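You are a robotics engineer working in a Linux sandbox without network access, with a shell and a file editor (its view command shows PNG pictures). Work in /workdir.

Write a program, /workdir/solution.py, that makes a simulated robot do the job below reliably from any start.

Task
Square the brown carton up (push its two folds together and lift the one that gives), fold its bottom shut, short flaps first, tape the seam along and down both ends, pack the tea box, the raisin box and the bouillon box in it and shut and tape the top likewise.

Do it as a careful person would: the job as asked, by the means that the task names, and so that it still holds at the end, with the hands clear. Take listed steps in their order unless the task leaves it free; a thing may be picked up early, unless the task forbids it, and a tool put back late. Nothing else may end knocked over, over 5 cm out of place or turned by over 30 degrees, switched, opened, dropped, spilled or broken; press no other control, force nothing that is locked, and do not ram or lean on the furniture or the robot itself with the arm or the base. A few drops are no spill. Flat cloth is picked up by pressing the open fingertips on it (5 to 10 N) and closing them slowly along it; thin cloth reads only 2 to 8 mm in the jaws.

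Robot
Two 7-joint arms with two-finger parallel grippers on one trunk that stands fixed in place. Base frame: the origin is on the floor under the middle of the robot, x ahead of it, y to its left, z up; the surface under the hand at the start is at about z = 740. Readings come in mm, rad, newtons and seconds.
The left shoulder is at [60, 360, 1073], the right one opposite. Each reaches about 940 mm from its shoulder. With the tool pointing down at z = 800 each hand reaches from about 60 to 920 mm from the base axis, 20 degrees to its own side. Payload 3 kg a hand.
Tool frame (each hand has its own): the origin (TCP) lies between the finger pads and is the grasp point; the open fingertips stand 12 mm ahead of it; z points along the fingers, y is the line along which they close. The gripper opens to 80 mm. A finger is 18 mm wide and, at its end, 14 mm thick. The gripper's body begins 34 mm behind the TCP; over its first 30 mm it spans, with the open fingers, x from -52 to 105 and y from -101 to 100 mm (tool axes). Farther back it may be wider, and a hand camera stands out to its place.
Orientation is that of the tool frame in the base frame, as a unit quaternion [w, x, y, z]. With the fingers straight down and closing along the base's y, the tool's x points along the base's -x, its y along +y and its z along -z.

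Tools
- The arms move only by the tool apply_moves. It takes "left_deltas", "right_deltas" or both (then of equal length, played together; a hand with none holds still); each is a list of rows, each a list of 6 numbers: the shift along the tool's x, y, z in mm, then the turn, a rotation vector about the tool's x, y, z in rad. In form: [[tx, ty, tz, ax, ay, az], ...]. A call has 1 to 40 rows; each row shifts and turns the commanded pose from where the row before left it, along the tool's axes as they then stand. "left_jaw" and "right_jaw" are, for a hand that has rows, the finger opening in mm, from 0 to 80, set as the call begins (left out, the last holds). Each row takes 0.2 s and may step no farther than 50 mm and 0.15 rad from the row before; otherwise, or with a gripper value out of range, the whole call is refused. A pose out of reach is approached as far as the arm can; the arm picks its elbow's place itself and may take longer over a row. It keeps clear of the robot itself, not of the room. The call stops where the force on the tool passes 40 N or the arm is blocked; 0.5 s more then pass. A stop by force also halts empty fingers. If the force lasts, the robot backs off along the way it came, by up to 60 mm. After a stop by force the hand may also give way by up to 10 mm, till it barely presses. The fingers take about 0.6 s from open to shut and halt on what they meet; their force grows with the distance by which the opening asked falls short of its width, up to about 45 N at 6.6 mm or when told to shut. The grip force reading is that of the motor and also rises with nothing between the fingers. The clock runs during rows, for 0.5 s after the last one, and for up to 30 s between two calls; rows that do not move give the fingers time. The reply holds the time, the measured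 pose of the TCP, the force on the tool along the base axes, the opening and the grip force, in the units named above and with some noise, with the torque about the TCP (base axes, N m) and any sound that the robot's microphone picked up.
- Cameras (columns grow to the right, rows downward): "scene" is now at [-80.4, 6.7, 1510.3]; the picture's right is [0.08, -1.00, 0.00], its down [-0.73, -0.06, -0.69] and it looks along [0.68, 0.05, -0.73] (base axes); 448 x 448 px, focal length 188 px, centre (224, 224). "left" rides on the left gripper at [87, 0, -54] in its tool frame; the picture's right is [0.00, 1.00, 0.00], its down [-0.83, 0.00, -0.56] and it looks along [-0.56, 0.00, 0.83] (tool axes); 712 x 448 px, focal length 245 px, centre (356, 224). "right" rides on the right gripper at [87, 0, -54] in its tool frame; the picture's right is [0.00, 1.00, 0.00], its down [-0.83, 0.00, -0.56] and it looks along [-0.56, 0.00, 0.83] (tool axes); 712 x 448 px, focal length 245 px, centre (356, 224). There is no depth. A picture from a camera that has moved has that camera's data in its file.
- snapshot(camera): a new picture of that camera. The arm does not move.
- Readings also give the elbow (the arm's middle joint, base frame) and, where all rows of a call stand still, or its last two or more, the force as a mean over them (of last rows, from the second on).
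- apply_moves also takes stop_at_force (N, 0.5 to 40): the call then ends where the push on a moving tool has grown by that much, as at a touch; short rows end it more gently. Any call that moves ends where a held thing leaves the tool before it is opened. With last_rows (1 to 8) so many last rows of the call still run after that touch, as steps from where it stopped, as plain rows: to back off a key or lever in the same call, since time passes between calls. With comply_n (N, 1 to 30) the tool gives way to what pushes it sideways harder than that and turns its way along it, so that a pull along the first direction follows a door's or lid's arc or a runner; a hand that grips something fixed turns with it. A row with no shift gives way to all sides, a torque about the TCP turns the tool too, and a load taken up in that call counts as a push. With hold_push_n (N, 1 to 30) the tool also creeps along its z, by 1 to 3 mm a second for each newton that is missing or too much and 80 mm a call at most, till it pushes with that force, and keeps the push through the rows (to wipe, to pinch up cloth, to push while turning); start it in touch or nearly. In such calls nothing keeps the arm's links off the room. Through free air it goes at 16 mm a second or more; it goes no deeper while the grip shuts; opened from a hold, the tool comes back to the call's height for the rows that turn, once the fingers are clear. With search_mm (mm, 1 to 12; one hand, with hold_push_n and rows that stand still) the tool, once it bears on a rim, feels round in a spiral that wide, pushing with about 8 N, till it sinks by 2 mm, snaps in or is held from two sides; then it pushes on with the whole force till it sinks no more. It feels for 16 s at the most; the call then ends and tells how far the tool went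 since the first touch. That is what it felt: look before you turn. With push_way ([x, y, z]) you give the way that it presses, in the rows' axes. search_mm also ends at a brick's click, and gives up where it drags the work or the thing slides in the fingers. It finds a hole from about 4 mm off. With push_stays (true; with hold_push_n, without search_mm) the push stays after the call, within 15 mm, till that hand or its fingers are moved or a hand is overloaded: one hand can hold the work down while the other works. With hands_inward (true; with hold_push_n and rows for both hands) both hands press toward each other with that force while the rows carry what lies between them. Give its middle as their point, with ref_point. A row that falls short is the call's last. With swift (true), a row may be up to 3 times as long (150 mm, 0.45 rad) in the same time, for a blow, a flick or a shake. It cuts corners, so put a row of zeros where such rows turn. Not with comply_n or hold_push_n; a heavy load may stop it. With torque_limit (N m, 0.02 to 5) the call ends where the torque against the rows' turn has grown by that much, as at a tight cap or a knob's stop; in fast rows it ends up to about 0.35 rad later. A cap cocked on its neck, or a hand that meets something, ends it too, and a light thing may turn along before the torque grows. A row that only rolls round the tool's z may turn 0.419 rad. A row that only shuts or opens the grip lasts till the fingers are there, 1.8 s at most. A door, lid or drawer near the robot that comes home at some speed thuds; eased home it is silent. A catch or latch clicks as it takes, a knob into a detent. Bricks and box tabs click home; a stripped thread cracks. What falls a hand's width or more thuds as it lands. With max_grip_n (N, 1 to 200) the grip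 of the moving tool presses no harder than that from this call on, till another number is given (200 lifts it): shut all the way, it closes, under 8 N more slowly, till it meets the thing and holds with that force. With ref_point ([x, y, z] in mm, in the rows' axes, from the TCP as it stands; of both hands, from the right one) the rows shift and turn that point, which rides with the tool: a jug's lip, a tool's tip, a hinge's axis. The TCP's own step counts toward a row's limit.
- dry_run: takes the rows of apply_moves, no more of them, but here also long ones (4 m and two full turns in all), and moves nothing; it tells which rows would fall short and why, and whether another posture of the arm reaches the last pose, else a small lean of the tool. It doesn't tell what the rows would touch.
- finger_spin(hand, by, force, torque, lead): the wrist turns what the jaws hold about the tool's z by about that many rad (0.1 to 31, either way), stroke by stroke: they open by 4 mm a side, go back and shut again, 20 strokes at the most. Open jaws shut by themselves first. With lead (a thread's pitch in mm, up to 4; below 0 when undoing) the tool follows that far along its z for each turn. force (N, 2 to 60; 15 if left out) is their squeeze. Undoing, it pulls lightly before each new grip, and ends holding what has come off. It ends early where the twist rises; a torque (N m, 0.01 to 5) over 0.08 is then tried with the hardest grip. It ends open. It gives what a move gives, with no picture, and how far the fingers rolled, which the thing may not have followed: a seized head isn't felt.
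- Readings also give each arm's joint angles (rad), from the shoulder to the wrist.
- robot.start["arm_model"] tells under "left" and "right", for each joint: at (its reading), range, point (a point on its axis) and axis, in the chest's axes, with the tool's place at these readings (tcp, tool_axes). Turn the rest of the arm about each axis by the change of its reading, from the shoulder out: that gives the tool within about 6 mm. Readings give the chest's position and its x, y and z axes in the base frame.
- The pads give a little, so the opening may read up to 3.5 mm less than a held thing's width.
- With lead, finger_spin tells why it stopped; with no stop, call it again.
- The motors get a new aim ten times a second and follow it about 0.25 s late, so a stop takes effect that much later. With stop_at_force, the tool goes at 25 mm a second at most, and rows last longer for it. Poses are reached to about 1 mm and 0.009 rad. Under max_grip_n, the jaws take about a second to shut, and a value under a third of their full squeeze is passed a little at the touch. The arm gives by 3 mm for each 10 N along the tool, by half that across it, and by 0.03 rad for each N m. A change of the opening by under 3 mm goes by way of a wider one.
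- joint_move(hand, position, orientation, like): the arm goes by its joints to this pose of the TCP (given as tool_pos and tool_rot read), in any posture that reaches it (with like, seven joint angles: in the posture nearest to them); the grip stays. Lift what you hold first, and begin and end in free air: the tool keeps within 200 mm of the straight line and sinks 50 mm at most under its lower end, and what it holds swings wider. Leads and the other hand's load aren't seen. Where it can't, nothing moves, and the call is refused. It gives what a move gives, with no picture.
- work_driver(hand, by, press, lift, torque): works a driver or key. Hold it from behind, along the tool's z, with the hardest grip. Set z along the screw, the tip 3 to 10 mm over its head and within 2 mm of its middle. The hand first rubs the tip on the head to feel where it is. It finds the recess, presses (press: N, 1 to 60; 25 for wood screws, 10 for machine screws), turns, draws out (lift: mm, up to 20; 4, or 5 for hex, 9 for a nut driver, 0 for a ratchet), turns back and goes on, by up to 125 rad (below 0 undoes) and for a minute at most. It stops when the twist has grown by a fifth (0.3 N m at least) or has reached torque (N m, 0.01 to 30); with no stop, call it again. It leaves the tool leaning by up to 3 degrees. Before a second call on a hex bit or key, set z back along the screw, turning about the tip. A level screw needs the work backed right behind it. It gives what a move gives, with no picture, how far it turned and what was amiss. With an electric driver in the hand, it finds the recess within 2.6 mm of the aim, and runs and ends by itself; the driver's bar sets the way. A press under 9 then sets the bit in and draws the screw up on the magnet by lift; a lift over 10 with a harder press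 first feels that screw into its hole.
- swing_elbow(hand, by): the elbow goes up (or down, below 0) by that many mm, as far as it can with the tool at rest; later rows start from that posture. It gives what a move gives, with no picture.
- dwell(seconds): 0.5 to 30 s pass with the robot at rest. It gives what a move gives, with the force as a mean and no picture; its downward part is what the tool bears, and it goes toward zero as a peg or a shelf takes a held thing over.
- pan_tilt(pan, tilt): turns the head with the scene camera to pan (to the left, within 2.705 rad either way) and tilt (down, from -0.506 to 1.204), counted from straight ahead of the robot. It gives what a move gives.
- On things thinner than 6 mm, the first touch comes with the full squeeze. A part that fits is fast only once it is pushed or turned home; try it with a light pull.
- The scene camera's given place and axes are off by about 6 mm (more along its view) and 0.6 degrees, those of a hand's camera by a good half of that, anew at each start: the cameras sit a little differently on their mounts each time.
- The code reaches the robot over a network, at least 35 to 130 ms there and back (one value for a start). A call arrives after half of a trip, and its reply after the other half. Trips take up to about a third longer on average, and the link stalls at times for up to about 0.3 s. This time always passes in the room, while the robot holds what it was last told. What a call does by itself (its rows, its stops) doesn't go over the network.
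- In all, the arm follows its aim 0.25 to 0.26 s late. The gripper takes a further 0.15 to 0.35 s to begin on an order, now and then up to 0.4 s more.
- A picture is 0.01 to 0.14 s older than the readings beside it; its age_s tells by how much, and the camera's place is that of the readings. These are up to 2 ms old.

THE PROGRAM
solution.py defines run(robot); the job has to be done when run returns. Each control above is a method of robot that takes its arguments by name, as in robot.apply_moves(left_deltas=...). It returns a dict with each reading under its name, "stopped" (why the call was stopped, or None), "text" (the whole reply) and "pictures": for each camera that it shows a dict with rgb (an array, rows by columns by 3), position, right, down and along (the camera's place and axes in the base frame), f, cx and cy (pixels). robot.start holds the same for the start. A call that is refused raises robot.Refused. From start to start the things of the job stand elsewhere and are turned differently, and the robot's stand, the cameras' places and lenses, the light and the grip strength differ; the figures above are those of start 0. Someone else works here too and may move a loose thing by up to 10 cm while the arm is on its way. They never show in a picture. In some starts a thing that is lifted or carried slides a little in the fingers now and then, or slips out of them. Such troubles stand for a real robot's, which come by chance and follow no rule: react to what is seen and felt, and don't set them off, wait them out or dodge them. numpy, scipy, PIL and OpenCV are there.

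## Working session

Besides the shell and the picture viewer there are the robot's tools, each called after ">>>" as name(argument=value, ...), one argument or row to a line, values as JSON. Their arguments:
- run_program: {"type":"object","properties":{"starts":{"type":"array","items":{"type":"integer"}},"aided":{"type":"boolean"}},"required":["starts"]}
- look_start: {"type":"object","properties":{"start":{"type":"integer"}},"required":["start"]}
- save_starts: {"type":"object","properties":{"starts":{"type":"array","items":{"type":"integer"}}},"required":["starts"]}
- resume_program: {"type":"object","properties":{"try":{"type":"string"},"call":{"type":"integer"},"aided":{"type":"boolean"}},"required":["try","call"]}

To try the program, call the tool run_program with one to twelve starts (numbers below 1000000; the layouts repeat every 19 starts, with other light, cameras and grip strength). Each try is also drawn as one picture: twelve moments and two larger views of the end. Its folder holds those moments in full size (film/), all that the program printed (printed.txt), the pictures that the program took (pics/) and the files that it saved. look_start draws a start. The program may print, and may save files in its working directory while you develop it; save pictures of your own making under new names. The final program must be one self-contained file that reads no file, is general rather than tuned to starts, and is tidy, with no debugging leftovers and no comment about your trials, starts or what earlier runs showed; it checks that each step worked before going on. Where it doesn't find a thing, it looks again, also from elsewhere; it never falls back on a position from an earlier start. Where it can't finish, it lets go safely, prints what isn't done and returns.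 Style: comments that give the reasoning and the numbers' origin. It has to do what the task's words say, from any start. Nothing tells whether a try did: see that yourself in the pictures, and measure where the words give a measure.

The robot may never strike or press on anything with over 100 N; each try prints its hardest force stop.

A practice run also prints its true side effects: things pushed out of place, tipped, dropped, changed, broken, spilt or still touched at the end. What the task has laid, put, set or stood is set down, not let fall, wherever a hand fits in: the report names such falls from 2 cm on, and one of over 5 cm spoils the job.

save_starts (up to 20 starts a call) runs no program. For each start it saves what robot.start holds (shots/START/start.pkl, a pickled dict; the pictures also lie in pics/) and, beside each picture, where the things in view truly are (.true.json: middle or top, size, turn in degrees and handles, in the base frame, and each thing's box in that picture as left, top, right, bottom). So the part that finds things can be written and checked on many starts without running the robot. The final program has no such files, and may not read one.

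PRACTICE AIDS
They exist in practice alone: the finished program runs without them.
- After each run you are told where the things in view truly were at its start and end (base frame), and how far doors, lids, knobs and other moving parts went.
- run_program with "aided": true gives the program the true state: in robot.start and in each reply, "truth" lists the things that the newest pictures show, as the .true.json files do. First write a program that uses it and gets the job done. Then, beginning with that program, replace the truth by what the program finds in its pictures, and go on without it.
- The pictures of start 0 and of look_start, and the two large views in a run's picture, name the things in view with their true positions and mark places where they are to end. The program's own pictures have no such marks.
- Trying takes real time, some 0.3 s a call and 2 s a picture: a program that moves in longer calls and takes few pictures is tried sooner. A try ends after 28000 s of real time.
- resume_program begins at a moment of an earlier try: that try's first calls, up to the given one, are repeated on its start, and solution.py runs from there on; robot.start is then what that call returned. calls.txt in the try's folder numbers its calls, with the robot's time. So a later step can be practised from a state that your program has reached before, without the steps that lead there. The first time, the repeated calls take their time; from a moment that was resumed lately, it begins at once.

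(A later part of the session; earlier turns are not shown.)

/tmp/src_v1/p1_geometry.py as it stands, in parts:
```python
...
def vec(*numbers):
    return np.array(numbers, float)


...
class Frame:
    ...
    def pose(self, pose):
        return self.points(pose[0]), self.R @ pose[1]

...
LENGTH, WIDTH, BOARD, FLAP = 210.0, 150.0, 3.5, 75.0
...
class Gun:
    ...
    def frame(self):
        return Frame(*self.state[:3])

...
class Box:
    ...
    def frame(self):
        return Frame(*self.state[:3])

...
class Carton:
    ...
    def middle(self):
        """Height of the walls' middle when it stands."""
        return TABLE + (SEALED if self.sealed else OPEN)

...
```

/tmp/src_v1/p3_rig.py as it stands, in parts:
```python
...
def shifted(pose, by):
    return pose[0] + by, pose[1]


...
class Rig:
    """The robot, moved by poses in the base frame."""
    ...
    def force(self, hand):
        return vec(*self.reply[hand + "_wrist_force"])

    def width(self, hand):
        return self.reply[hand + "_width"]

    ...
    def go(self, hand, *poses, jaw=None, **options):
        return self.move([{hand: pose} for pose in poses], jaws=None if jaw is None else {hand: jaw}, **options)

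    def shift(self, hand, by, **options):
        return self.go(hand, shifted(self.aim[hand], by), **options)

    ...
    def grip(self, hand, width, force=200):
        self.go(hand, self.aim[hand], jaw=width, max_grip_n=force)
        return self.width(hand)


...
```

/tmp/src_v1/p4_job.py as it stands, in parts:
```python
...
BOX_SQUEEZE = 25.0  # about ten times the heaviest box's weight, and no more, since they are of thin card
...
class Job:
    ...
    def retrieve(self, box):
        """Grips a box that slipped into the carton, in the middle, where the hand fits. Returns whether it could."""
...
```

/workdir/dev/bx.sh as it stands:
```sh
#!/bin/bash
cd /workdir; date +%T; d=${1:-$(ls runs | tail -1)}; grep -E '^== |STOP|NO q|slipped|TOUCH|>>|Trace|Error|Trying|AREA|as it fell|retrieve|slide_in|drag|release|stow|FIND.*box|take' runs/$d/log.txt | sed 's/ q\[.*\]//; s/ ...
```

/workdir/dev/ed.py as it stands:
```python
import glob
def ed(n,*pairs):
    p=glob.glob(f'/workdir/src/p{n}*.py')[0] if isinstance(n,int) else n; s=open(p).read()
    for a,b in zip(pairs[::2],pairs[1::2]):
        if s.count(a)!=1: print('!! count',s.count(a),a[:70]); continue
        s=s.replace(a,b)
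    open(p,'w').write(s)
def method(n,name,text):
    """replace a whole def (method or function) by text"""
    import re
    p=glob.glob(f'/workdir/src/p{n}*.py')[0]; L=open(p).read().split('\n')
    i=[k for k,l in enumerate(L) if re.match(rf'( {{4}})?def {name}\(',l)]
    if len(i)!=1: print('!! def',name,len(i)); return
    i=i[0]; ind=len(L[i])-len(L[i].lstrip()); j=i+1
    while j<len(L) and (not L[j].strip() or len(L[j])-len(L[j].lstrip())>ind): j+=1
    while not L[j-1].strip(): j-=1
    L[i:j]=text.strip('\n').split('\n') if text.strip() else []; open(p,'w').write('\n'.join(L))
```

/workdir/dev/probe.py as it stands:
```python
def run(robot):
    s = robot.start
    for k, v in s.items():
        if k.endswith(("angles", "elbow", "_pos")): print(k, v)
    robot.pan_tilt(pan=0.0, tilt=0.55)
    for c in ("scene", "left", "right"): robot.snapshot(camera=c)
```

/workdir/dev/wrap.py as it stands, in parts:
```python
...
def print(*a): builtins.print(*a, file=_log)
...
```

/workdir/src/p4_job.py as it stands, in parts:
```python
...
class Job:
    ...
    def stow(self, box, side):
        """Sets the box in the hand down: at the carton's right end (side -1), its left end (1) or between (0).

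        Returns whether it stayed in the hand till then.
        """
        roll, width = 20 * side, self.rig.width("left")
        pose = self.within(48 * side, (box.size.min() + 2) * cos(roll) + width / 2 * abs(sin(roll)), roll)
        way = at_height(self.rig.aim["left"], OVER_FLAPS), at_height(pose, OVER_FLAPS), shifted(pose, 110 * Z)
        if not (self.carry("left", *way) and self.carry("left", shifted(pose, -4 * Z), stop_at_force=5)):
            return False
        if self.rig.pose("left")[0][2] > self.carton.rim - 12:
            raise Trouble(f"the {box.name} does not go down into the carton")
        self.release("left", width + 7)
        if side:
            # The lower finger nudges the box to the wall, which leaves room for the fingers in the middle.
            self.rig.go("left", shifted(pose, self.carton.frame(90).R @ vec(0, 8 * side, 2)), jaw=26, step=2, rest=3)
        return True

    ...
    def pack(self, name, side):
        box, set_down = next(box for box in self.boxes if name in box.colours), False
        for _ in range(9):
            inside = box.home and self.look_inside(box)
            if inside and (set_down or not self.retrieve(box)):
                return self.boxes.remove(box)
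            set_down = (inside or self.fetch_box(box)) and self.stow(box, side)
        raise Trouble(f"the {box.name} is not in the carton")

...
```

View /workdir/pics/m.png

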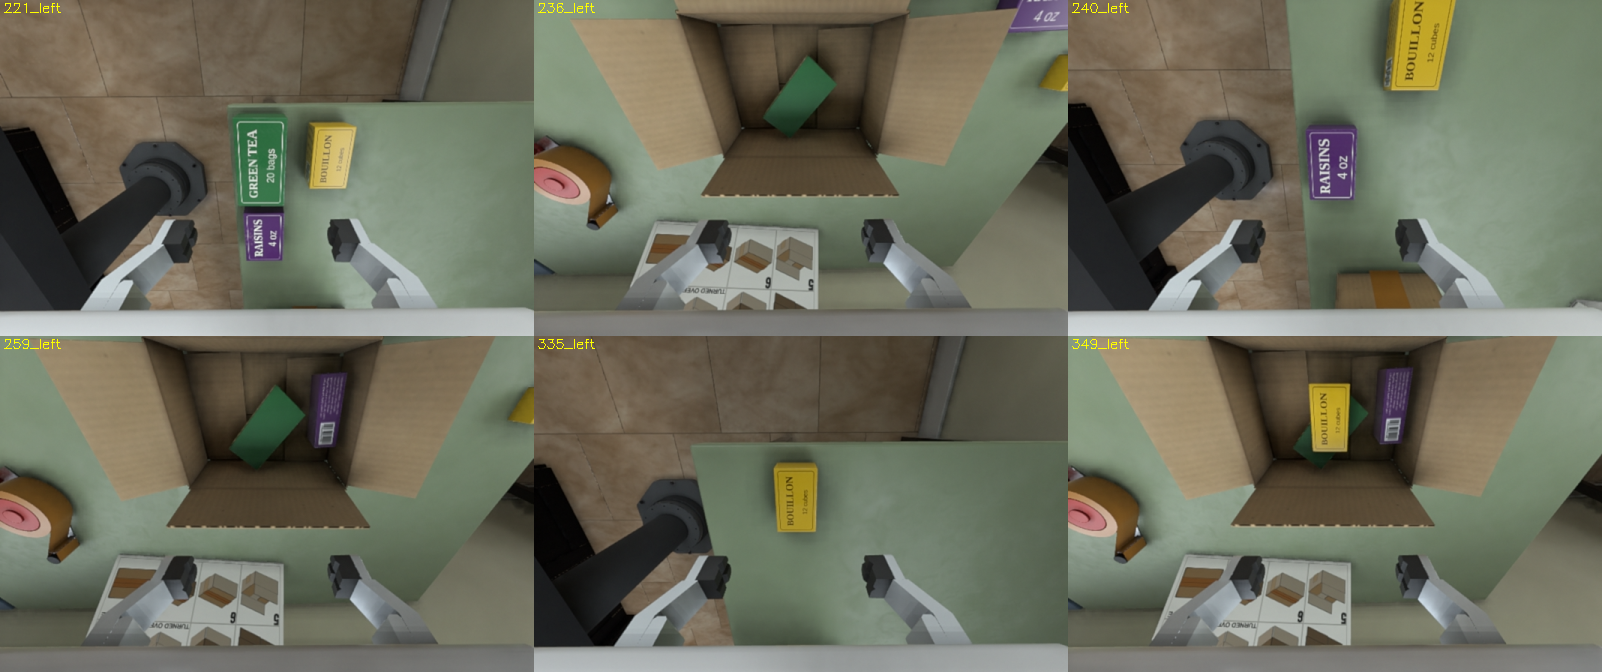

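>>> run_program(
  starts=[211],
  aided=true,
)

```text
start 211: the program ran to its end; ended at 511 s after 245 calls; force stops 0; side effects: none; picture: runs/097_start211/film.png
truly, at the start (base frame, mm): brown carton middle [651.0, -151.0, 742.0], turned -89.0 degrees; tea box middle [619.0, 147.0, 760.0], turned -176.0 degrees; brown carton inside top [606.0, -152.0, 818.0], turned -89.0 degrees; raisin box middle [745.0, 49.0, 755.0], turned 168.0 degrees; bouillon box middle [765.0, 165.0, 756.0], turned -156.0 degrees; brown carton back wall middle [655.0, -301.0, 751.0], turned to 178.0 degrees (shut 90.0, open 0.0); brown carton back bottom flap middle [566.0, -303.0, 751.0], turned to 0.0 degrees (shut 90.0, open 0.0); brown carton front bottom flap middle [562.0, -153.0, 742.0], turned to 0.0 degrees (shut 90.0, open 0.0); brown carton left wall middle [650.0, -121.0, 748.0], turned to 2.0 degrees (shut 90.0, open 0.0); brown carton back top flap middle [744.0, -298.0, 751.0], turned to 0.0 degrees (shut 90.0, open 0.0); brown carton left bottom flap middle [565.0, -123.0, 748.0], turned to 0.0 degrees (shut 90.0, open 0.0); brown carton front top flap middle [740.0, -149.0, 742.0], turned to 0.0 degrees (shut 90.0, open 0.0); brown carton left top flap middle [735.0, -119.0, 748.0], turned to 0.0 degrees (shut 90.0, open 0.0); red tape gun middle [768.0, -516.0, 769.0], turned 24.0 degrees
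truly, at the end (base frame, mm): brown carton middle [568.0, -28.0, 792.0], turned 87.0 degrees; tea box middle [635.0, -104.0, 767.0], turned 178.0 degrees; brown carton inside top [645.0, -32.0, 748.0], turned 87.0 degrees; raisin box middle [644.0, 43.0, 762.0], turned 179.0 degrees; bouillon box middle [641.0, -30.0, 760.0], turned 178.0 degrees; brown carton back top flap middle [722.0, -30.0, 881.0], turned to -0.5 degrees (shut 90.0, open 0.0); brown carton right top flap middle [651.0, 112.0, 857.0], turned to -61.9 degrees (shut 90.0, open 0.0); brown carton left top flap middle [639.0, -169.0, 857.0], turned to -62.5 degrees (shut 90.0, open 0.0); brown carton back wall middle [722.0, -30.0, 792.0], turned to 92.6 degrees (shut 90.0, open 0.0); brown carton front top flap middle [533.0, -26.0, 858.0], turned to -67.0 degrees (shut 90.0, open 0.0); brown carton right wall middle [651.0, 78.0, 792.0], turned to 87.4 degrees (shut 90.0, open 0.0); brown carton left wall middle [639.0, -135.0, 792.0], turned to 87.4 degrees (shut 90.0, open 0.0); brown carton back bottom flap middle [684.0, -27.0, 742.0], turned to 90.0 degrees (shut 90.0, open 0.0); brown carton right bottom flap middle [650.0, 40.0, 745.0], turned to 89.7 degrees (shut 90.0, open 0.0); brown carton left bottom flap middle [640.0, -97.0, 745.0], turned to 89.7 degrees (shut 90.0, open 0.0); brown carton front bottom flap middle [606.0, -30.0, 742.0], turned to 90.0 degrees (shut 90.0, open 0.0)
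truly, parts that move: brown carton back wall turns from 90 (shut) to 0 (open) degrees: 178 at the start, 46 to 178 on the way, 92.6 at the end; brown carton back bottom flap turns from 90 (shut) to 0 (open) degrees: 0 at the start, -0.3 to 90.3 on the way, 90 at the end; brown carton front bottom flap turns from 90 (shut) to 0 (open) degrees: 0 at the start, -0.4 to 90.3 on the way, 90 at the end; brown carton left wall turns from 90 (shut) to 0 (open) degrees: 2 at the start, 2 to 134 on the way, 87.4 at the end; brown carton back top flap turns from 90 (shut) to 0 (open) degrees: 0 at the start, -0.6 to 2.7 on the way, -0.5 at the end; brown carton left bottom flap turns from 90 (shut) to 0 (open) degrees: 0 at the start, 0 to 114.4 on the way, 89.7 at the end; brown carton front top flap turns from 90 (shut) to 0 (open) degrees: 0 at the start, -125.5 to 2.6 on the way, -67 at the end; brown carton left top flap turns from 90 (shut) to 0 (open) degrees: 0 at the start, -118.3 to 0 on the way, -62.5 at the end
ok
```

```bash
cd /workdir && sed -n 221,252p runs/096_start211/calls.txt | tr '\n' ';'; cat > solution.py <<'EOF'
def run(robot):
    r = robot.start
    print({k: r[k] for k in ("left_tool_pos", "left_wrist_force", "left_width", "left_finger_force", "stopped")}, r.get("heard"))
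    r = robot.snapshot(camera="left")
    t = r.get("truth"); t = t["things"] if isinstance(t, dict) else t
    print([{k: v for k, v in e.items() if k in ("name", "centre", "yaw", "tilt")} for e in t if "box" in e["name"]])
EOF
cp solution.py dev/probe.py; dev/bx.sh 097_start211 | tail -32
```

```text
221 477.8 s apply_moves;222 477.9 s snapshot;223 480.5 s apply_moves;224 480.6 s snapshot;225 482.4 s apply_moves;226 486.6 s apply_moves;227 491.0 s apply_moves;228 493.1 s apply_moves;229 495.6 s apply_moves;230 495.7 s snapshot;231 498.2 s apply_moves;232 498.3 s snapshot;233 500.1 s apply_moves;234 504.1 s apply_moves;235 508.5 s apply_moves;236 510.3 s apply_moves;237 512.9 s apply_moves;238 514.6 s joint_move;239 514.7 s snapshot;240 517.1 s apply_moves;241 517.2 s snapshot;242 519.1 s apply_moves;243 523.1 s apply_moves;244 527.6 s apply_moves;245 529.4 s apply_moves;246 531.8 s apply_moves;247 531.9 s snapshot;248 534.4 s apply_moves;249 534.5 s snapshot;250 536.5 s apply_moves;251 540.6 s apply_moves;252 545.0 s apply_moves;== 11 spread a long flap (call 176, 372s) corner 87.5
== 12 spread the short flaps (call 189, 401s) corner 87.4
== 13 pack the tea box (call 195, 414s) corner 87.4
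  FIND#198 tea box ok (576,381,90)
 #199 take L(575,381,827)w72
 #200 take L(577,381,782)w72
 #201 take L(577,380,783)w55 | tea(577,382,760)y90 
 #204 stow L(638,-83,906)w55 | tea(636,-90,885)y177t20 
 #205 stow L(639,-82,796)w55 TOUCH | tea(637,-89,775)y177t20 
 #206 release L(639,-81,796)w61 | tea(638,-90,767)y180 
 #207 stow L(636,-88,797)w27 | tea(635,-109,767)y178 
AREA tea box 5968 [ -6.2 -75.  780. ] 1.9
== 14 pack the raisin box (call 212, 447s) corner 87.4
  FIND#215 raisin box ok (574,274,90)
 #216 take L(573,274,818)w70
 #217 take L(573,274,773)w70
 #218 take L(573,274,773)w54
 #221 stow L(645,14,894)F(0,1,-2)w54 | raisin(645,20,878)y178t20 
 #222 stow L(645,14,790)w54 TOUCH | raisin(645,19,773)y178t20 
 #223 release L(645,12,790)w61 | raisin(645,25,762)y178 
 #224 stow L(645,21,789)F(0,-2,3)w26 | tea(635,-104,767)y178 raisin(645,41,762)y-180 
AREA raisin box 4520 [ -4.4  71.6 780. ] 1.7
== 15 pack the bouillon box (call 229, 480s) corner 87.4
  FIND#232 bouillon box ok (650,313,90)
 #233 take L(651,312,818)w61
 #234 take L(650,313,773)w61
 #235 take L(650,313,773)w45
 #238 stow L(642,-30,892)w45 | bouillon(643,-30,875)y177 
 #239 stow L(641,-30,781)w45 TOUCH | bouillon(641,-30,764)y177 
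 #240 release L(641,-30,781)w52 | bouillon(641,-30,760)y178 
AREA bouillon box 3768 [ -3.6  -0.3 780. ] -3.3
== END ok 511s
```

>>> resume_program(
  try="096_start211",
  call=228,
  aided=true,
)

```text
start 211: the program ran to its end; ended at 493 s after 1 calls; force stops 1, the hardest at 44 N; side effects: give tea was dropped, not set down; tea box was let fall 23 cm into its place; picture: runs/098_start211/film.png
truly, at the start (base frame, mm): brown carton middle [651.0, -151.0, 742.0], turned -89.0 degrees; tea box middle [619.0, 147.0, 760.0], turned -176.0 degrees; brown carton inside top [606.0, -152.0, 818.0], turned -89.0 degrees; raisin box middle [745.0, 49.0, 755.0], turned 168.0 degrees; bouillon box middle [765.0, 165.0, 756.0], turned -156.0 degrees; brown carton back wall middle [655.0, -301.0, 751.0], turned to 178.0 degrees (shut 90.0, open 0.0); brown carton back bottom flap middle [566.0, -303.0, 751.0], turned to 0.0 degrees (shut 90.0, open 0.0); brown carton front bottom flap middle [562.0, -153.0, 742.0], turned to 0.0 degrees (shut 90.0, open 0.0); brown carton left wall middle [650.0, -121.0, 748.0], turned to 2.0 degrees (shut 90.0, open 0.0); brown carton back top flap middle [744.0, -298.0, 751.0], turned to 0.0 degrees (shut 90.0, open 0.0); brown carton left bottom flap middle [565.0, -123.0, 748.0], turned to 0.0 degrees (shut 90.0, open 0.0); brown carton front top flap middle [740.0, -149.0, 742.0], turned to 0.0 degrees (shut 90.0, open 0.0); brown carton left top flap middle [735.0, -119.0, 748.0], turned to 0.0 degrees (shut 90.0, open 0.0); red tape gun middle [768.0, -516.0, 769.0], turned 24.0 degrees
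truly, at the end (base frame, mm): brown carton middle [577.0, -33.0, 792.0], turned 88.0 degrees; tea box middle [671.0, -35.0, 767.0], turned -42.0 degrees; brown carton inside top [654.0, -36.0, 748.0], turned 88.0 degrees; raisin box middle [647.0, 48.0, 774.0], turned -179.0 degrees; bouillon box middle [653.0, 391.0, 756.0], turned 90.0 degrees; brown carton back top flap middle [731.0, -33.0, 881.0], turned to -0.4 degrees (shut 90.0, open 0.0); brown carton front top flap middle [542.0, -31.0, 858.0], turned to -67.3 degrees (shut 90.0, open 0.0); brown carton right top flap middle [658.0, 108.0, 857.0], turned to -61.8 degrees (shut 90.0, open 0.0); brown carton back wall middle [731.0, -33.0, 792.0], turned to 92.5 degrees (shut 90.0, open 0.0); brown carton left top flap middle [650.0, -173.0, 857.0], turned to -62.0 degrees (shut 90.0, open 0.0); brown carton right wall middle [659.0, 74.0, 792.0], turned to 87.5 degrees (shut 90.0, open 0.0); brown carton left wall middle [650.0, -140.0, 792.0], turned to 87.5 degrees (shut 90.0, open 0.0); brown carton front bottom flap middle [616.0, -34.0, 742.0], turned to 90.0 degrees (shut 90.0, open 0.0); brown carton right bottom flap middle [659.0, 36.0, 745.0], turned to 89.7 degrees (shut 90.0, open 0.0); brown carton back bottom flap middle [693.0, -31.0, 742.0], turned to 90.0 degrees (shut 90.0, open 0.0); brown carton left bottom flap middle [650.0, -101.0, 745.0], turned to 89.7 degrees (shut 90.0, open 0.0)
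truly, parts that move: brown carton back wall turns from 90 (shut) to 0 (open) degrees: 178 at the start, 45.5 to 178 on the way, 92.5 at the end; brown carton back bottom flap turns from 90 (shut) to 0 (open) degrees: 0 at the start, -0.7 to 90.3 on the way, 90 at the end; brown carton front bottom flap turns from 90 (shut) to 0 (open) degrees: 0 at the start, -1.1 to 90.3 on the way, 90 at the end; brown carton left wall turns from 90 (shut) to 0 (open) degrees: 2 at the start, 2 to 134.5 on the way, 87.5 at the end; brown carton back top flap turns from 90 (shut) to 0 (open) degrees: 0 at the start, -1 to 2.1 on the way, -0.4 at the end; brown carton left bottom flap turns from 90 (shut) to 0 (open) degrees: 0 at the start, 0 to 111.1 on the way, 89.7 at the end; brown carton front top flap turns from 90 (shut) to 0 (open) degrees: 0 at the start, -127.2 to 3.1 on the way, -67.3 at the end; brown carton left top flap turns from 90 (shut) to 0 (open) degrees: 0 at the start, -118.1 to 0 on the way, -62 at the end
{'left_tool_pos': [651.3, -20.5, 944.2], 'left_wrist_force': [0.3, 0.1, -0.2], 'left_width': 0.0, 'left_finger_force': 18.8, 'stopped': None} None
[{'name': 'tea box', 'centre': [671.0, -35.0, 767.0], 'yaw': -42.0, 'tilt': 180}, {'name': 'raisin box', 'centre': [647.0, 48.0, 774.0], 'yaw': -179.0, 'tilt': 90}, {'name': 'bouillon box', 'centre': [653.0, 391.0, 756.0], 'yaw': 90.0, 'tilt': 0}]
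```

```bash
cd /workdir && sed -n 180,220p runs/096_start211/calls.txt | sed 's/apply_moves/m/; s/ s / /' | tr '\n' ';'
```

```text
180 398.9 snapshot;181 399.1 snapshot;182 401.7 m;183 404.1 m;184 404.2 snapshot;185 405.9 m;186 408.2 m;187 409.8 m;188 412.4 m;189 415.5 m;190 418.5 m;191 423.8 m;192 425.0 m;193 427.2 m;194 428.6 m;195 431.0 m;196 431.1 snapshot;197 434.8 m;198 434.9 snapshot;199 437.7 m;200 439.3 m;201 439.4 snapshot;202 441.1 m;203 443.5 m;204 445.3 m;205 447.1 m;206 450.0 m;207 452.4 m;208 456.3 m;209 457.5 m;210 462.0 m;211 466.1 m;212 468.8 m;213 468.9 snapshot;214 469.1 snapshot;215 470.4 m;216 471.6 m;217 471.6 snapshot;218 474.1 m;219 474.2 snapshot;220 475.3 m;
```

>>> resume_program(
  try="096_start211",
  call=190,
  aided=true,
)

```text
start 211: the program ran to its end; ended at 419 s after 1 calls; force stops 0; side effects: give tea is still touched; picture: runs/099_start211/film.png
truly, at the start (base frame, mm): brown carton middle [651.0, -151.0, 742.0], turned -89.0 degrees; tea box middle [619.0, 147.0, 760.0], turned -176.0 degrees; brown carton inside top [606.0, -152.0, 818.0], turned -89.0 degrees; raisin box middle [745.0, 49.0, 755.0], turned 168.0 degrees; bouillon box middle [765.0, 165.0, 756.0], turned -156.0 degrees; brown carton back wall middle [655.0, -301.0, 751.0], turned to 178.0 degrees (shut 90.0, open 0.0); brown carton back bottom flap middle [566.0, -303.0, 751.0], turned to 0.0 degrees (shut 90.0, open 0.0); brown carton front bottom flap middle [562.0, -153.0, 742.0], turned to 0.0 degrees (shut 90.0, open 0.0); brown carton left wall middle [650.0, -121.0, 748.0], turned to 2.0 degrees (shut 90.0, open 0.0); brown carton back top flap middle [744.0, -298.0, 751.0], turned to 0.0 degrees (shut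 90.0, open 0.0); brown carton left bottom flap middle [565.0, -123.0, 748.0], turned to 0.0 degrees (shut 90.0, open 0.0); brown carton front top flap middle [740.0, -149.0, 742.0], turned to 0.0 degrees (shut 90.0, open 0.0); brown carton left top flap middle [735.0, -119.0, 748.0], turned to 0.0 degrees (shut 90.0, open 0.0); red tape gun middle [768.0, -516.0, 769.0], turned 24.0 degrees
truly, at the end (base frame, mm): brown carton middle [569.0, -33.0, 792.0], turned 88.0 degrees; tea box middle [639.0, -89.0, 884.0], turned 178.0 degrees; brown carton inside top [645.0, -36.0, 748.0], turned 88.0 degrees; raisin box middle [574.0, 274.0, 755.0], turned 90.0 degrees; bouillon box middle [653.0, 391.0, 756.0], turned 90.0 degrees; brown carton back top flap middle [723.0, -33.0, 881.0], turned to -0.4 degrees (shut 90.0, open 0.0); brown carton left top flap middle [641.0, -174.0, 857.0], turned to -62.8 degrees (shut 90.0, open 0.0); brown carton front top flap middle [533.0, -32.0, 857.0], turned to -67.7 degrees (shut 90.0, open 0.0); brown carton left wall middle [641.0, -140.0, 792.0], turned to 87.5 degrees (shut 90.0, open 0.0); brown carton back wall middle [722.0, -33.0, 792.0], turned to 92.5 degrees (shut 90.0, open 0.0); brown carton left bottom flap middle [641.0, -102.0, 746.0], turned to 89.8 degrees (shut 90.0, open 0.0); brown carton front bottom flap middle [607.0, -35.0, 742.0], turned to 90.1 degrees (shut 90.0, open 0.0); brown carton back bottom flap middle [684.0, -31.0, 742.0], turned to 90.0 degrees (shut 90.0, open 0.0); brown carton right wall middle [650.0, 74.0, 792.0], turned to 87.5 degrees (shut 90.0, open 0.0); brown carton right top flap middle [650.0, 107.0, 857.0], turned to -61.9 degrees (shut 90.0, open 0.0); brown carton right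 bottom flap middle [650.0, 36.0, 746.0], turned to 89.8 degrees (shut 90.0, open 0.0)
truly, parts that move: brown carton back wall turns from 90 (shut) to 0 (open) degrees: 178 at the start, 45.5 to 178 on the way, 92.5 at the end; brown carton back bottom flap turns from 90 (shut) to 0 (open) degrees: 0 at the start, -0.7 to 90.3 on the way, 90 at the end; brown carton front bottom flap turns from 90 (shut) to 0 (open) degrees: 0 at the start, -1.1 to 90.3 on the way, 90.1 at the end; brown carton left wall turns from 90 (shut) to 0 (open) degrees: 2 at the start, 2 to 134.5 on the way, 87.5 at the end; brown carton back top flap turns from 90 (shut) to 0 (open) degrees: 0 at the start, -1 to 2.1 on the way, -0.4 at the end; brown carton left bottom flap turns from 90 (shut) to 0 (open) degrees: 0 at the start, 0 to 111.1 on the way, 89.8 at the end; brown carton front top flap turns from 90 (shut) to 0 (open) degrees: 0 at the start, -127.2 to 3.1 on the way, -67.7 at the end; brown carton left top flap turns from 90 (shut) to 0 (open) degrees: 0 at the start, -118.1 to 0 on the way, -62.8 at the end
{'left_tool_pos': [638.9, -81.0, 905.2], 'left_wrist_force': [0.3, 0.1, -0.2], 'left_width': 54.5, 'left_finger_force': 22.1, 'stopped': None} None
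[{'name': 'tea box', 'centre': [639.0, -89.0, 885.0], 'yaw': 178.0, 'tilt': 20}, {'name': 'raisin box', 'centre': [574.0, 274.0, 755.0], 'yaw': 90.0, 'tilt': 0}, {'name': 'bouillon box', 'centre': [653.0, 391.0, 756.0], 'yaw': 90.0, 'tilt': 0}]
```

>>> resume_program(
  try="096_start211",
  call=193,
  aided=true,
)

```text
start 211: the program ran to its end; ended at 427 s after 1 calls; force stops 0; side effects: give tea is still touched; picture: runs/100_start211/film.png
truly, at the start (base frame, mm): brown carton middle [651.0, -151.0, 742.0], turned -89.0 degrees; tea box middle [619.0, 147.0, 760.0], turned -176.0 degrees; brown carton inside top [606.0, -152.0, 818.0], turned -89.0 degrees; raisin box middle [745.0, 49.0, 755.0], turned 168.0 degrees; bouillon box middle [765.0, 165.0, 756.0], turned -156.0 degrees; brown carton back wall middle [655.0, -301.0, 751.0], turned to 178.0 degrees (shut 90.0, open 0.0); brown carton back bottom flap middle [566.0, -303.0, 751.0], turned to 0.0 degrees (shut 90.0, open 0.0); brown carton front bottom flap middle [562.0, -153.0, 742.0], turned to 0.0 degrees (shut 90.0, open 0.0); brown carton left wall middle [650.0, -121.0, 748.0], turned to 2.0 degrees (shut 90.0, open 0.0); brown carton back top flap middle [744.0, -298.0, 751.0], turned to 0.0 degrees (shut 90.0, open 0.0); brown carton left bottom flap middle [565.0, -123.0, 748.0], turned to 0.0 degrees (shut 90.0, open 0.0); brown carton front top flap middle [740.0, -149.0, 742.0], turned to 0.0 degrees (shut 90.0, open 0.0); brown carton left top flap middle [735.0, -119.0, 748.0], turned to 0.0 degrees (shut 90.0, open 0.0); red tape gun middle [768.0, -516.0, 769.0], turned 24.0 degrees
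truly, at the end (base frame, mm): brown carton middle [569.0, -33.0, 792.0], turned 88.0 degrees; tea box middle [638.0, -96.0, 776.0], turned 178.0 degrees; brown carton inside top [646.0, -36.0, 748.0], turned 88.0 degrees; raisin box middle [574.0, 274.0, 755.0], turned 90.0 degrees; brown carton left wall middle [642.0, -139.0, 792.0], turned to 87.5 degrees (shut 90.0, open 0.0); brown carton left bottom flap middle [641.0, -101.0, 746.0], turned to 89.8 degrees (shut 90.0, open 0.0); brown carton front bottom flap middle [607.0, -34.0, 742.0], turned to 90.1 degrees (shut 90.0, open 0.0); brown carton back bottom flap middle [684.0, -31.0, 742.0], turned to 90.0 degrees (shut 90.0, open 0.0); brown carton left top flap middle [642.0, -173.0, 857.0], turned to -62.7 degrees (shut 90.0, open 0.0); brown carton back wall middle [723.0, -32.0, 793.0], turned to 92.5 degrees (shut 90.0, open 0.0); brown carton back top flap middle [723.0, -32.0, 881.0], turned to -0.4 degrees (shut 90.0, open 0.0); brown carton front top flap middle [534.0, -31.0, 858.0], turned to -67.7 degrees (shut 90.0, open 0.0); brown carton right bottom flap middle [650.0, 36.0, 746.0], turned to 89.8 degrees (shut 90.0, open 0.0); brown carton right wall middle [650.0, 74.0, 792.0], turned to 87.5 degrees (shut 90.0, open 0.0); brown carton right top flap middle [650.0, 108.0, 857.0], turned to -61.8 degrees (shut 90.0, open 0.0); red tape gun middle [769.0, -514.0, 769.0], turned 24.0 degrees
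truly, parts that move: brown carton back wall turns from 90 (shut) to 0 (open) degrees: 178 at the start, 92.5 to 178 on the way, 92.5 at the end; brown carton back bottom flap turns from 90 (shut) to 0 (open) degrees: 0 at the start, 0 to 90 on the way, 90 at the end; brown carton front bottom flap turns from 90 (shut) to 0 (open) degrees: 0 at the start, 0 to 90.1 on the way, 90.1 at the end; brown carton left wall turns from 90 (shut) to 0 (open) degrees: 2 at the start, 2 to 87.5 on the way, 87.5 at the end; brown carton back top flap turns from 90 (shut) to 0 (open) degrees: 0 at the start, -0.4 to 0 on the way, -0.4 at the end; brown carton left bottom flap turns from 90 (shut) to 0 (open) degrees: 0 at the start, 0 to 89.8 on the way, 89.8 at the end; brown carton front top flap turns from 90 (shut) to 0 (open) degrees: 0 at the start, -67.7 to 0 on the way, -67.7 at the end; brown carton left top flap turns from 90 (shut) to 0 (open) degrees: 0 at the start, -62.8 to 0 on the way, -62.7 at the end
{'left_tool_pos': [638.1, -89.3, 799.0], 'left_wrist_force': [0.4, 0.0, -0.5], 'left_width': 51.6, 'left_finger_force': 37.5, 'stopped': None} None
[{'name': 'tea box', 'centre': [638.0, -96.0, 776.0], 'yaw': 178.0, 'tilt': 12}, {'name': 'raisin box', 'centre': [574.0, 274.0, 755.0], 'yaw': 90.0, 'tilt': 0}, {'name': 'bouillon box', 'centre': [653.0, 391.0, 756.0], 'yaw': 90.0, 'tilt': 0}]
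```

```bash
cd /workdir && python3 - <<'EOF'
import sys; sys.path.insert(0,'dev')
from ed import *
ed(4,'''            # The lower finger nudges the box to the wall, which leaves room for the fingers in the middle.
            self.rig.go("left", shifted(pose, self.carton.frame(90).R @ vec(0, 8 * side, 2)), jaw=26, step=2, rest=3)
''','''            # The tilted box leans on the upper finger, and settles flat as that draws back. The lower finger
            # then nudges it to the wall, which leaves room for the fingers in the middle.
            self.rig.shift("left", self.carton.frame(90).R @ vec(0, 8 * side, 2), step=2, rest=2)
            if self.rig.grip("left", 26, BOX_SQUEEZE) > 29:
                self.rig.grip("left", width + 7)    # it had not settled, and must not come up with the hand
''')
EOF
python3 dev/build.py final; cat >> solution.py <<'EOF'

def run(robot):
    rig = Rig(robot)
    def show():
        t = rig.reply.get("truth"); t = t["things"] if isinstance(t, dict) else t
        print(rig.pose("left")[0], rig.force("left"), rig.width("left"), [(e["centre"], e["tilt"]) for e in t if e["name"] in ("tea box",)])
    rig.grip("left", 61.5); show()
    rig.shift("left", vec(0, -8, 2), step=2, rest=2); show()
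    rig.grip("left", 26, 25); show()
    rig.shift("left", 150 * Z); show()
EOF
```

```text
(no output)
```

>>> resume_program(
  try="096_start211",
  call=191,
  aided=true,
)

```text
start 211: the program ran to its end; ended at 430 s after 4 calls; force stops 0; side effects: none; picture: runs/101_start211/film.png
truly, at the start (base frame, mm): brown carton middle [651.0, -151.0, 742.0], turned -89.0 degrees; tea box middle [619.0, 147.0, 760.0], turned -176.0 degrees; brown carton inside top [606.0, -152.0, 818.0], turned -89.0 degrees; raisin box middle [745.0, 49.0, 755.0], turned 168.0 degrees; bouillon box middle [765.0, 165.0, 756.0], turned -156.0 degrees; brown carton back wall middle [655.0, -301.0, 751.0], turned to 178.0 degrees (shut 90.0, open 0.0); brown carton back bottom flap middle [566.0, -303.0, 751.0], turned to 0.0 degrees (shut 90.0, open 0.0); brown carton front bottom flap middle [562.0, -153.0, 742.0], turned to 0.0 degrees (shut 90.0, open 0.0); brown carton left wall middle [650.0, -121.0, 748.0], turned to 2.0 degrees (shut 90.0, open 0.0); brown carton back top flap middle [744.0, -298.0, 751.0], turned to 0.0 degrees (shut 90.0, open 0.0); brown carton left bottom flap middle [565.0, -123.0, 748.0], turned to 0.0 degrees (shut 90.0, open 0.0); brown carton front top flap middle [740.0, -149.0, 742.0], turned to 0.0 degrees (shut 90.0, open 0.0); brown carton left top flap middle [735.0, -119.0, 748.0], turned to 0.0 degrees (shut 90.0, open 0.0); red tape gun middle [768.0, -516.0, 769.0], turned 24.0 degrees
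truly, at the end (base frame, mm): brown carton middle [570.0, -36.0, 792.0], turned 88.0 degrees; tea box middle [639.0, -110.0, 767.0], turned 177.0 degrees; brown carton inside top [647.0, -39.0, 748.0], turned 88.0 degrees; raisin box middle [574.0, 274.0, 755.0], turned 90.0 degrees; bouillon box middle [653.0, 391.0, 756.0], turned 90.0 degrees; brown carton back top flap middle [724.0, -36.0, 881.0], turned to -0.4 degrees (shut 90.0, open 0.0); brown carton left top flap middle [643.0, -177.0, 857.0], turned to -62.7 degrees (shut 90.0, open 0.0); brown carton front top flap middle [535.0, -35.0, 858.0], turned to -67.7 degrees (shut 90.0, open 0.0); brown carton left wall middle [643.0, -143.0, 792.0], turned to 87.5 degrees (shut 90.0, open 0.0); brown carton back wall middle [724.0, -36.0, 793.0], turned to 92.5 degrees (shut 90.0, open 0.0); brown carton left bottom flap middle [642.0, -105.0, 746.0], turned to 89.8 degrees (shut 90.0, open 0.0); brown carton right top flap middle [651.0, 104.0, 857.0], turned to -61.8 degrees (shut 90.0, open 0.0); brown carton front bottom flap middle [608.0, -38.0, 742.0], turned to 90.1 degrees (shut 90.0, open 0.0); brown carton back bottom flap middle [685.0, -34.0, 742.0], turned to 89.9 degrees (shut 90.0, open 0.0); brown carton right wall middle [651.0, 71.0, 792.0], turned to 87.5 degrees (shut 90.0, open 0.0); brown carton right bottom flap middle [651.0, 33.0, 746.0], turned to 89.8 degrees (shut 90.0, open 0.0)
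truly, parts that move: brown carton back wall turns from 90 (shut) to 0 (open) degrees: 178 at the start, 92.5 to 178 on the way, 92.5 at the end; brown carton back bottom flap turns from 90 (shut) to 0 (open) degrees: 0 at the start, 0 to 90 on the way, 89.9 at the end; brown carton front bottom flap turns from 90 (shut) to 0 (open) degrees: 0 at the start, 0 to 90.1 on the way, 90.1 at the end; brown carton left wall turns from 90 (shut) to 0 (open) degrees: 2 at the start, 2 to 87.5 on the way, 87.5 at the end; brown carton back top flap turns from 90 (shut) to 0 (open) degrees: 0 at the start, -0.4 to 0 on the way, -0.4 at the end; brown carton left bottom flap turns from 90 (shut) to 0 (open) degrees: 0 at the start, 0 to 89.8 on the way, 89.8 at the end; brown carton front top flap turns from 90 (shut) to 0 (open) degrees: 0 at the start, -67.7 to 0 on the way, -67.7 at the end; brown carton left top flap turns from 90 (shut) to 0 (open) degrees: 0 at the start, -62.8 to 0 on the way, -62.7 at the end
[640.3 -81.3 796. ] [-0.5 -0.5  0.4] 61.5 [([640.0, -90.0, 773.0], 14)]
[639.5 -89.2 799. ] [-0.6 -0.2  0.1] 61.5 [([640.0, -93.0, 767.0], 0)]
[639.5 -89.  798.9] [ 1.1 -1.  -0.5] 26.4 [([639.0, -110.0, 767.0], 0)]
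[639.4 -88.1 949.4] [ 0.6  0.  -0.7] 26.4 [([639.0, -110.0, 767.0], 0)]
```

```bash
cd /workdir && python3 - <<'EOF'
import sys; sys.path.insert(0,'dev')
from ed import *
ed(4,'''            if inside and (set_down or not self.retrieve(box)):
''','''            in_place = inside and abs(inside[0] - side * (LENGTH - box.size[1]) / 2) < 30
            if set_down and in_place or inside and not self.retrieve(box):
''')
EOF
python3 dev/verify.py v1 runs/096_start21[02-9]; awk 'length>120' src/*.py; python3 dev/build.py 99
```

```text
(no output)
```

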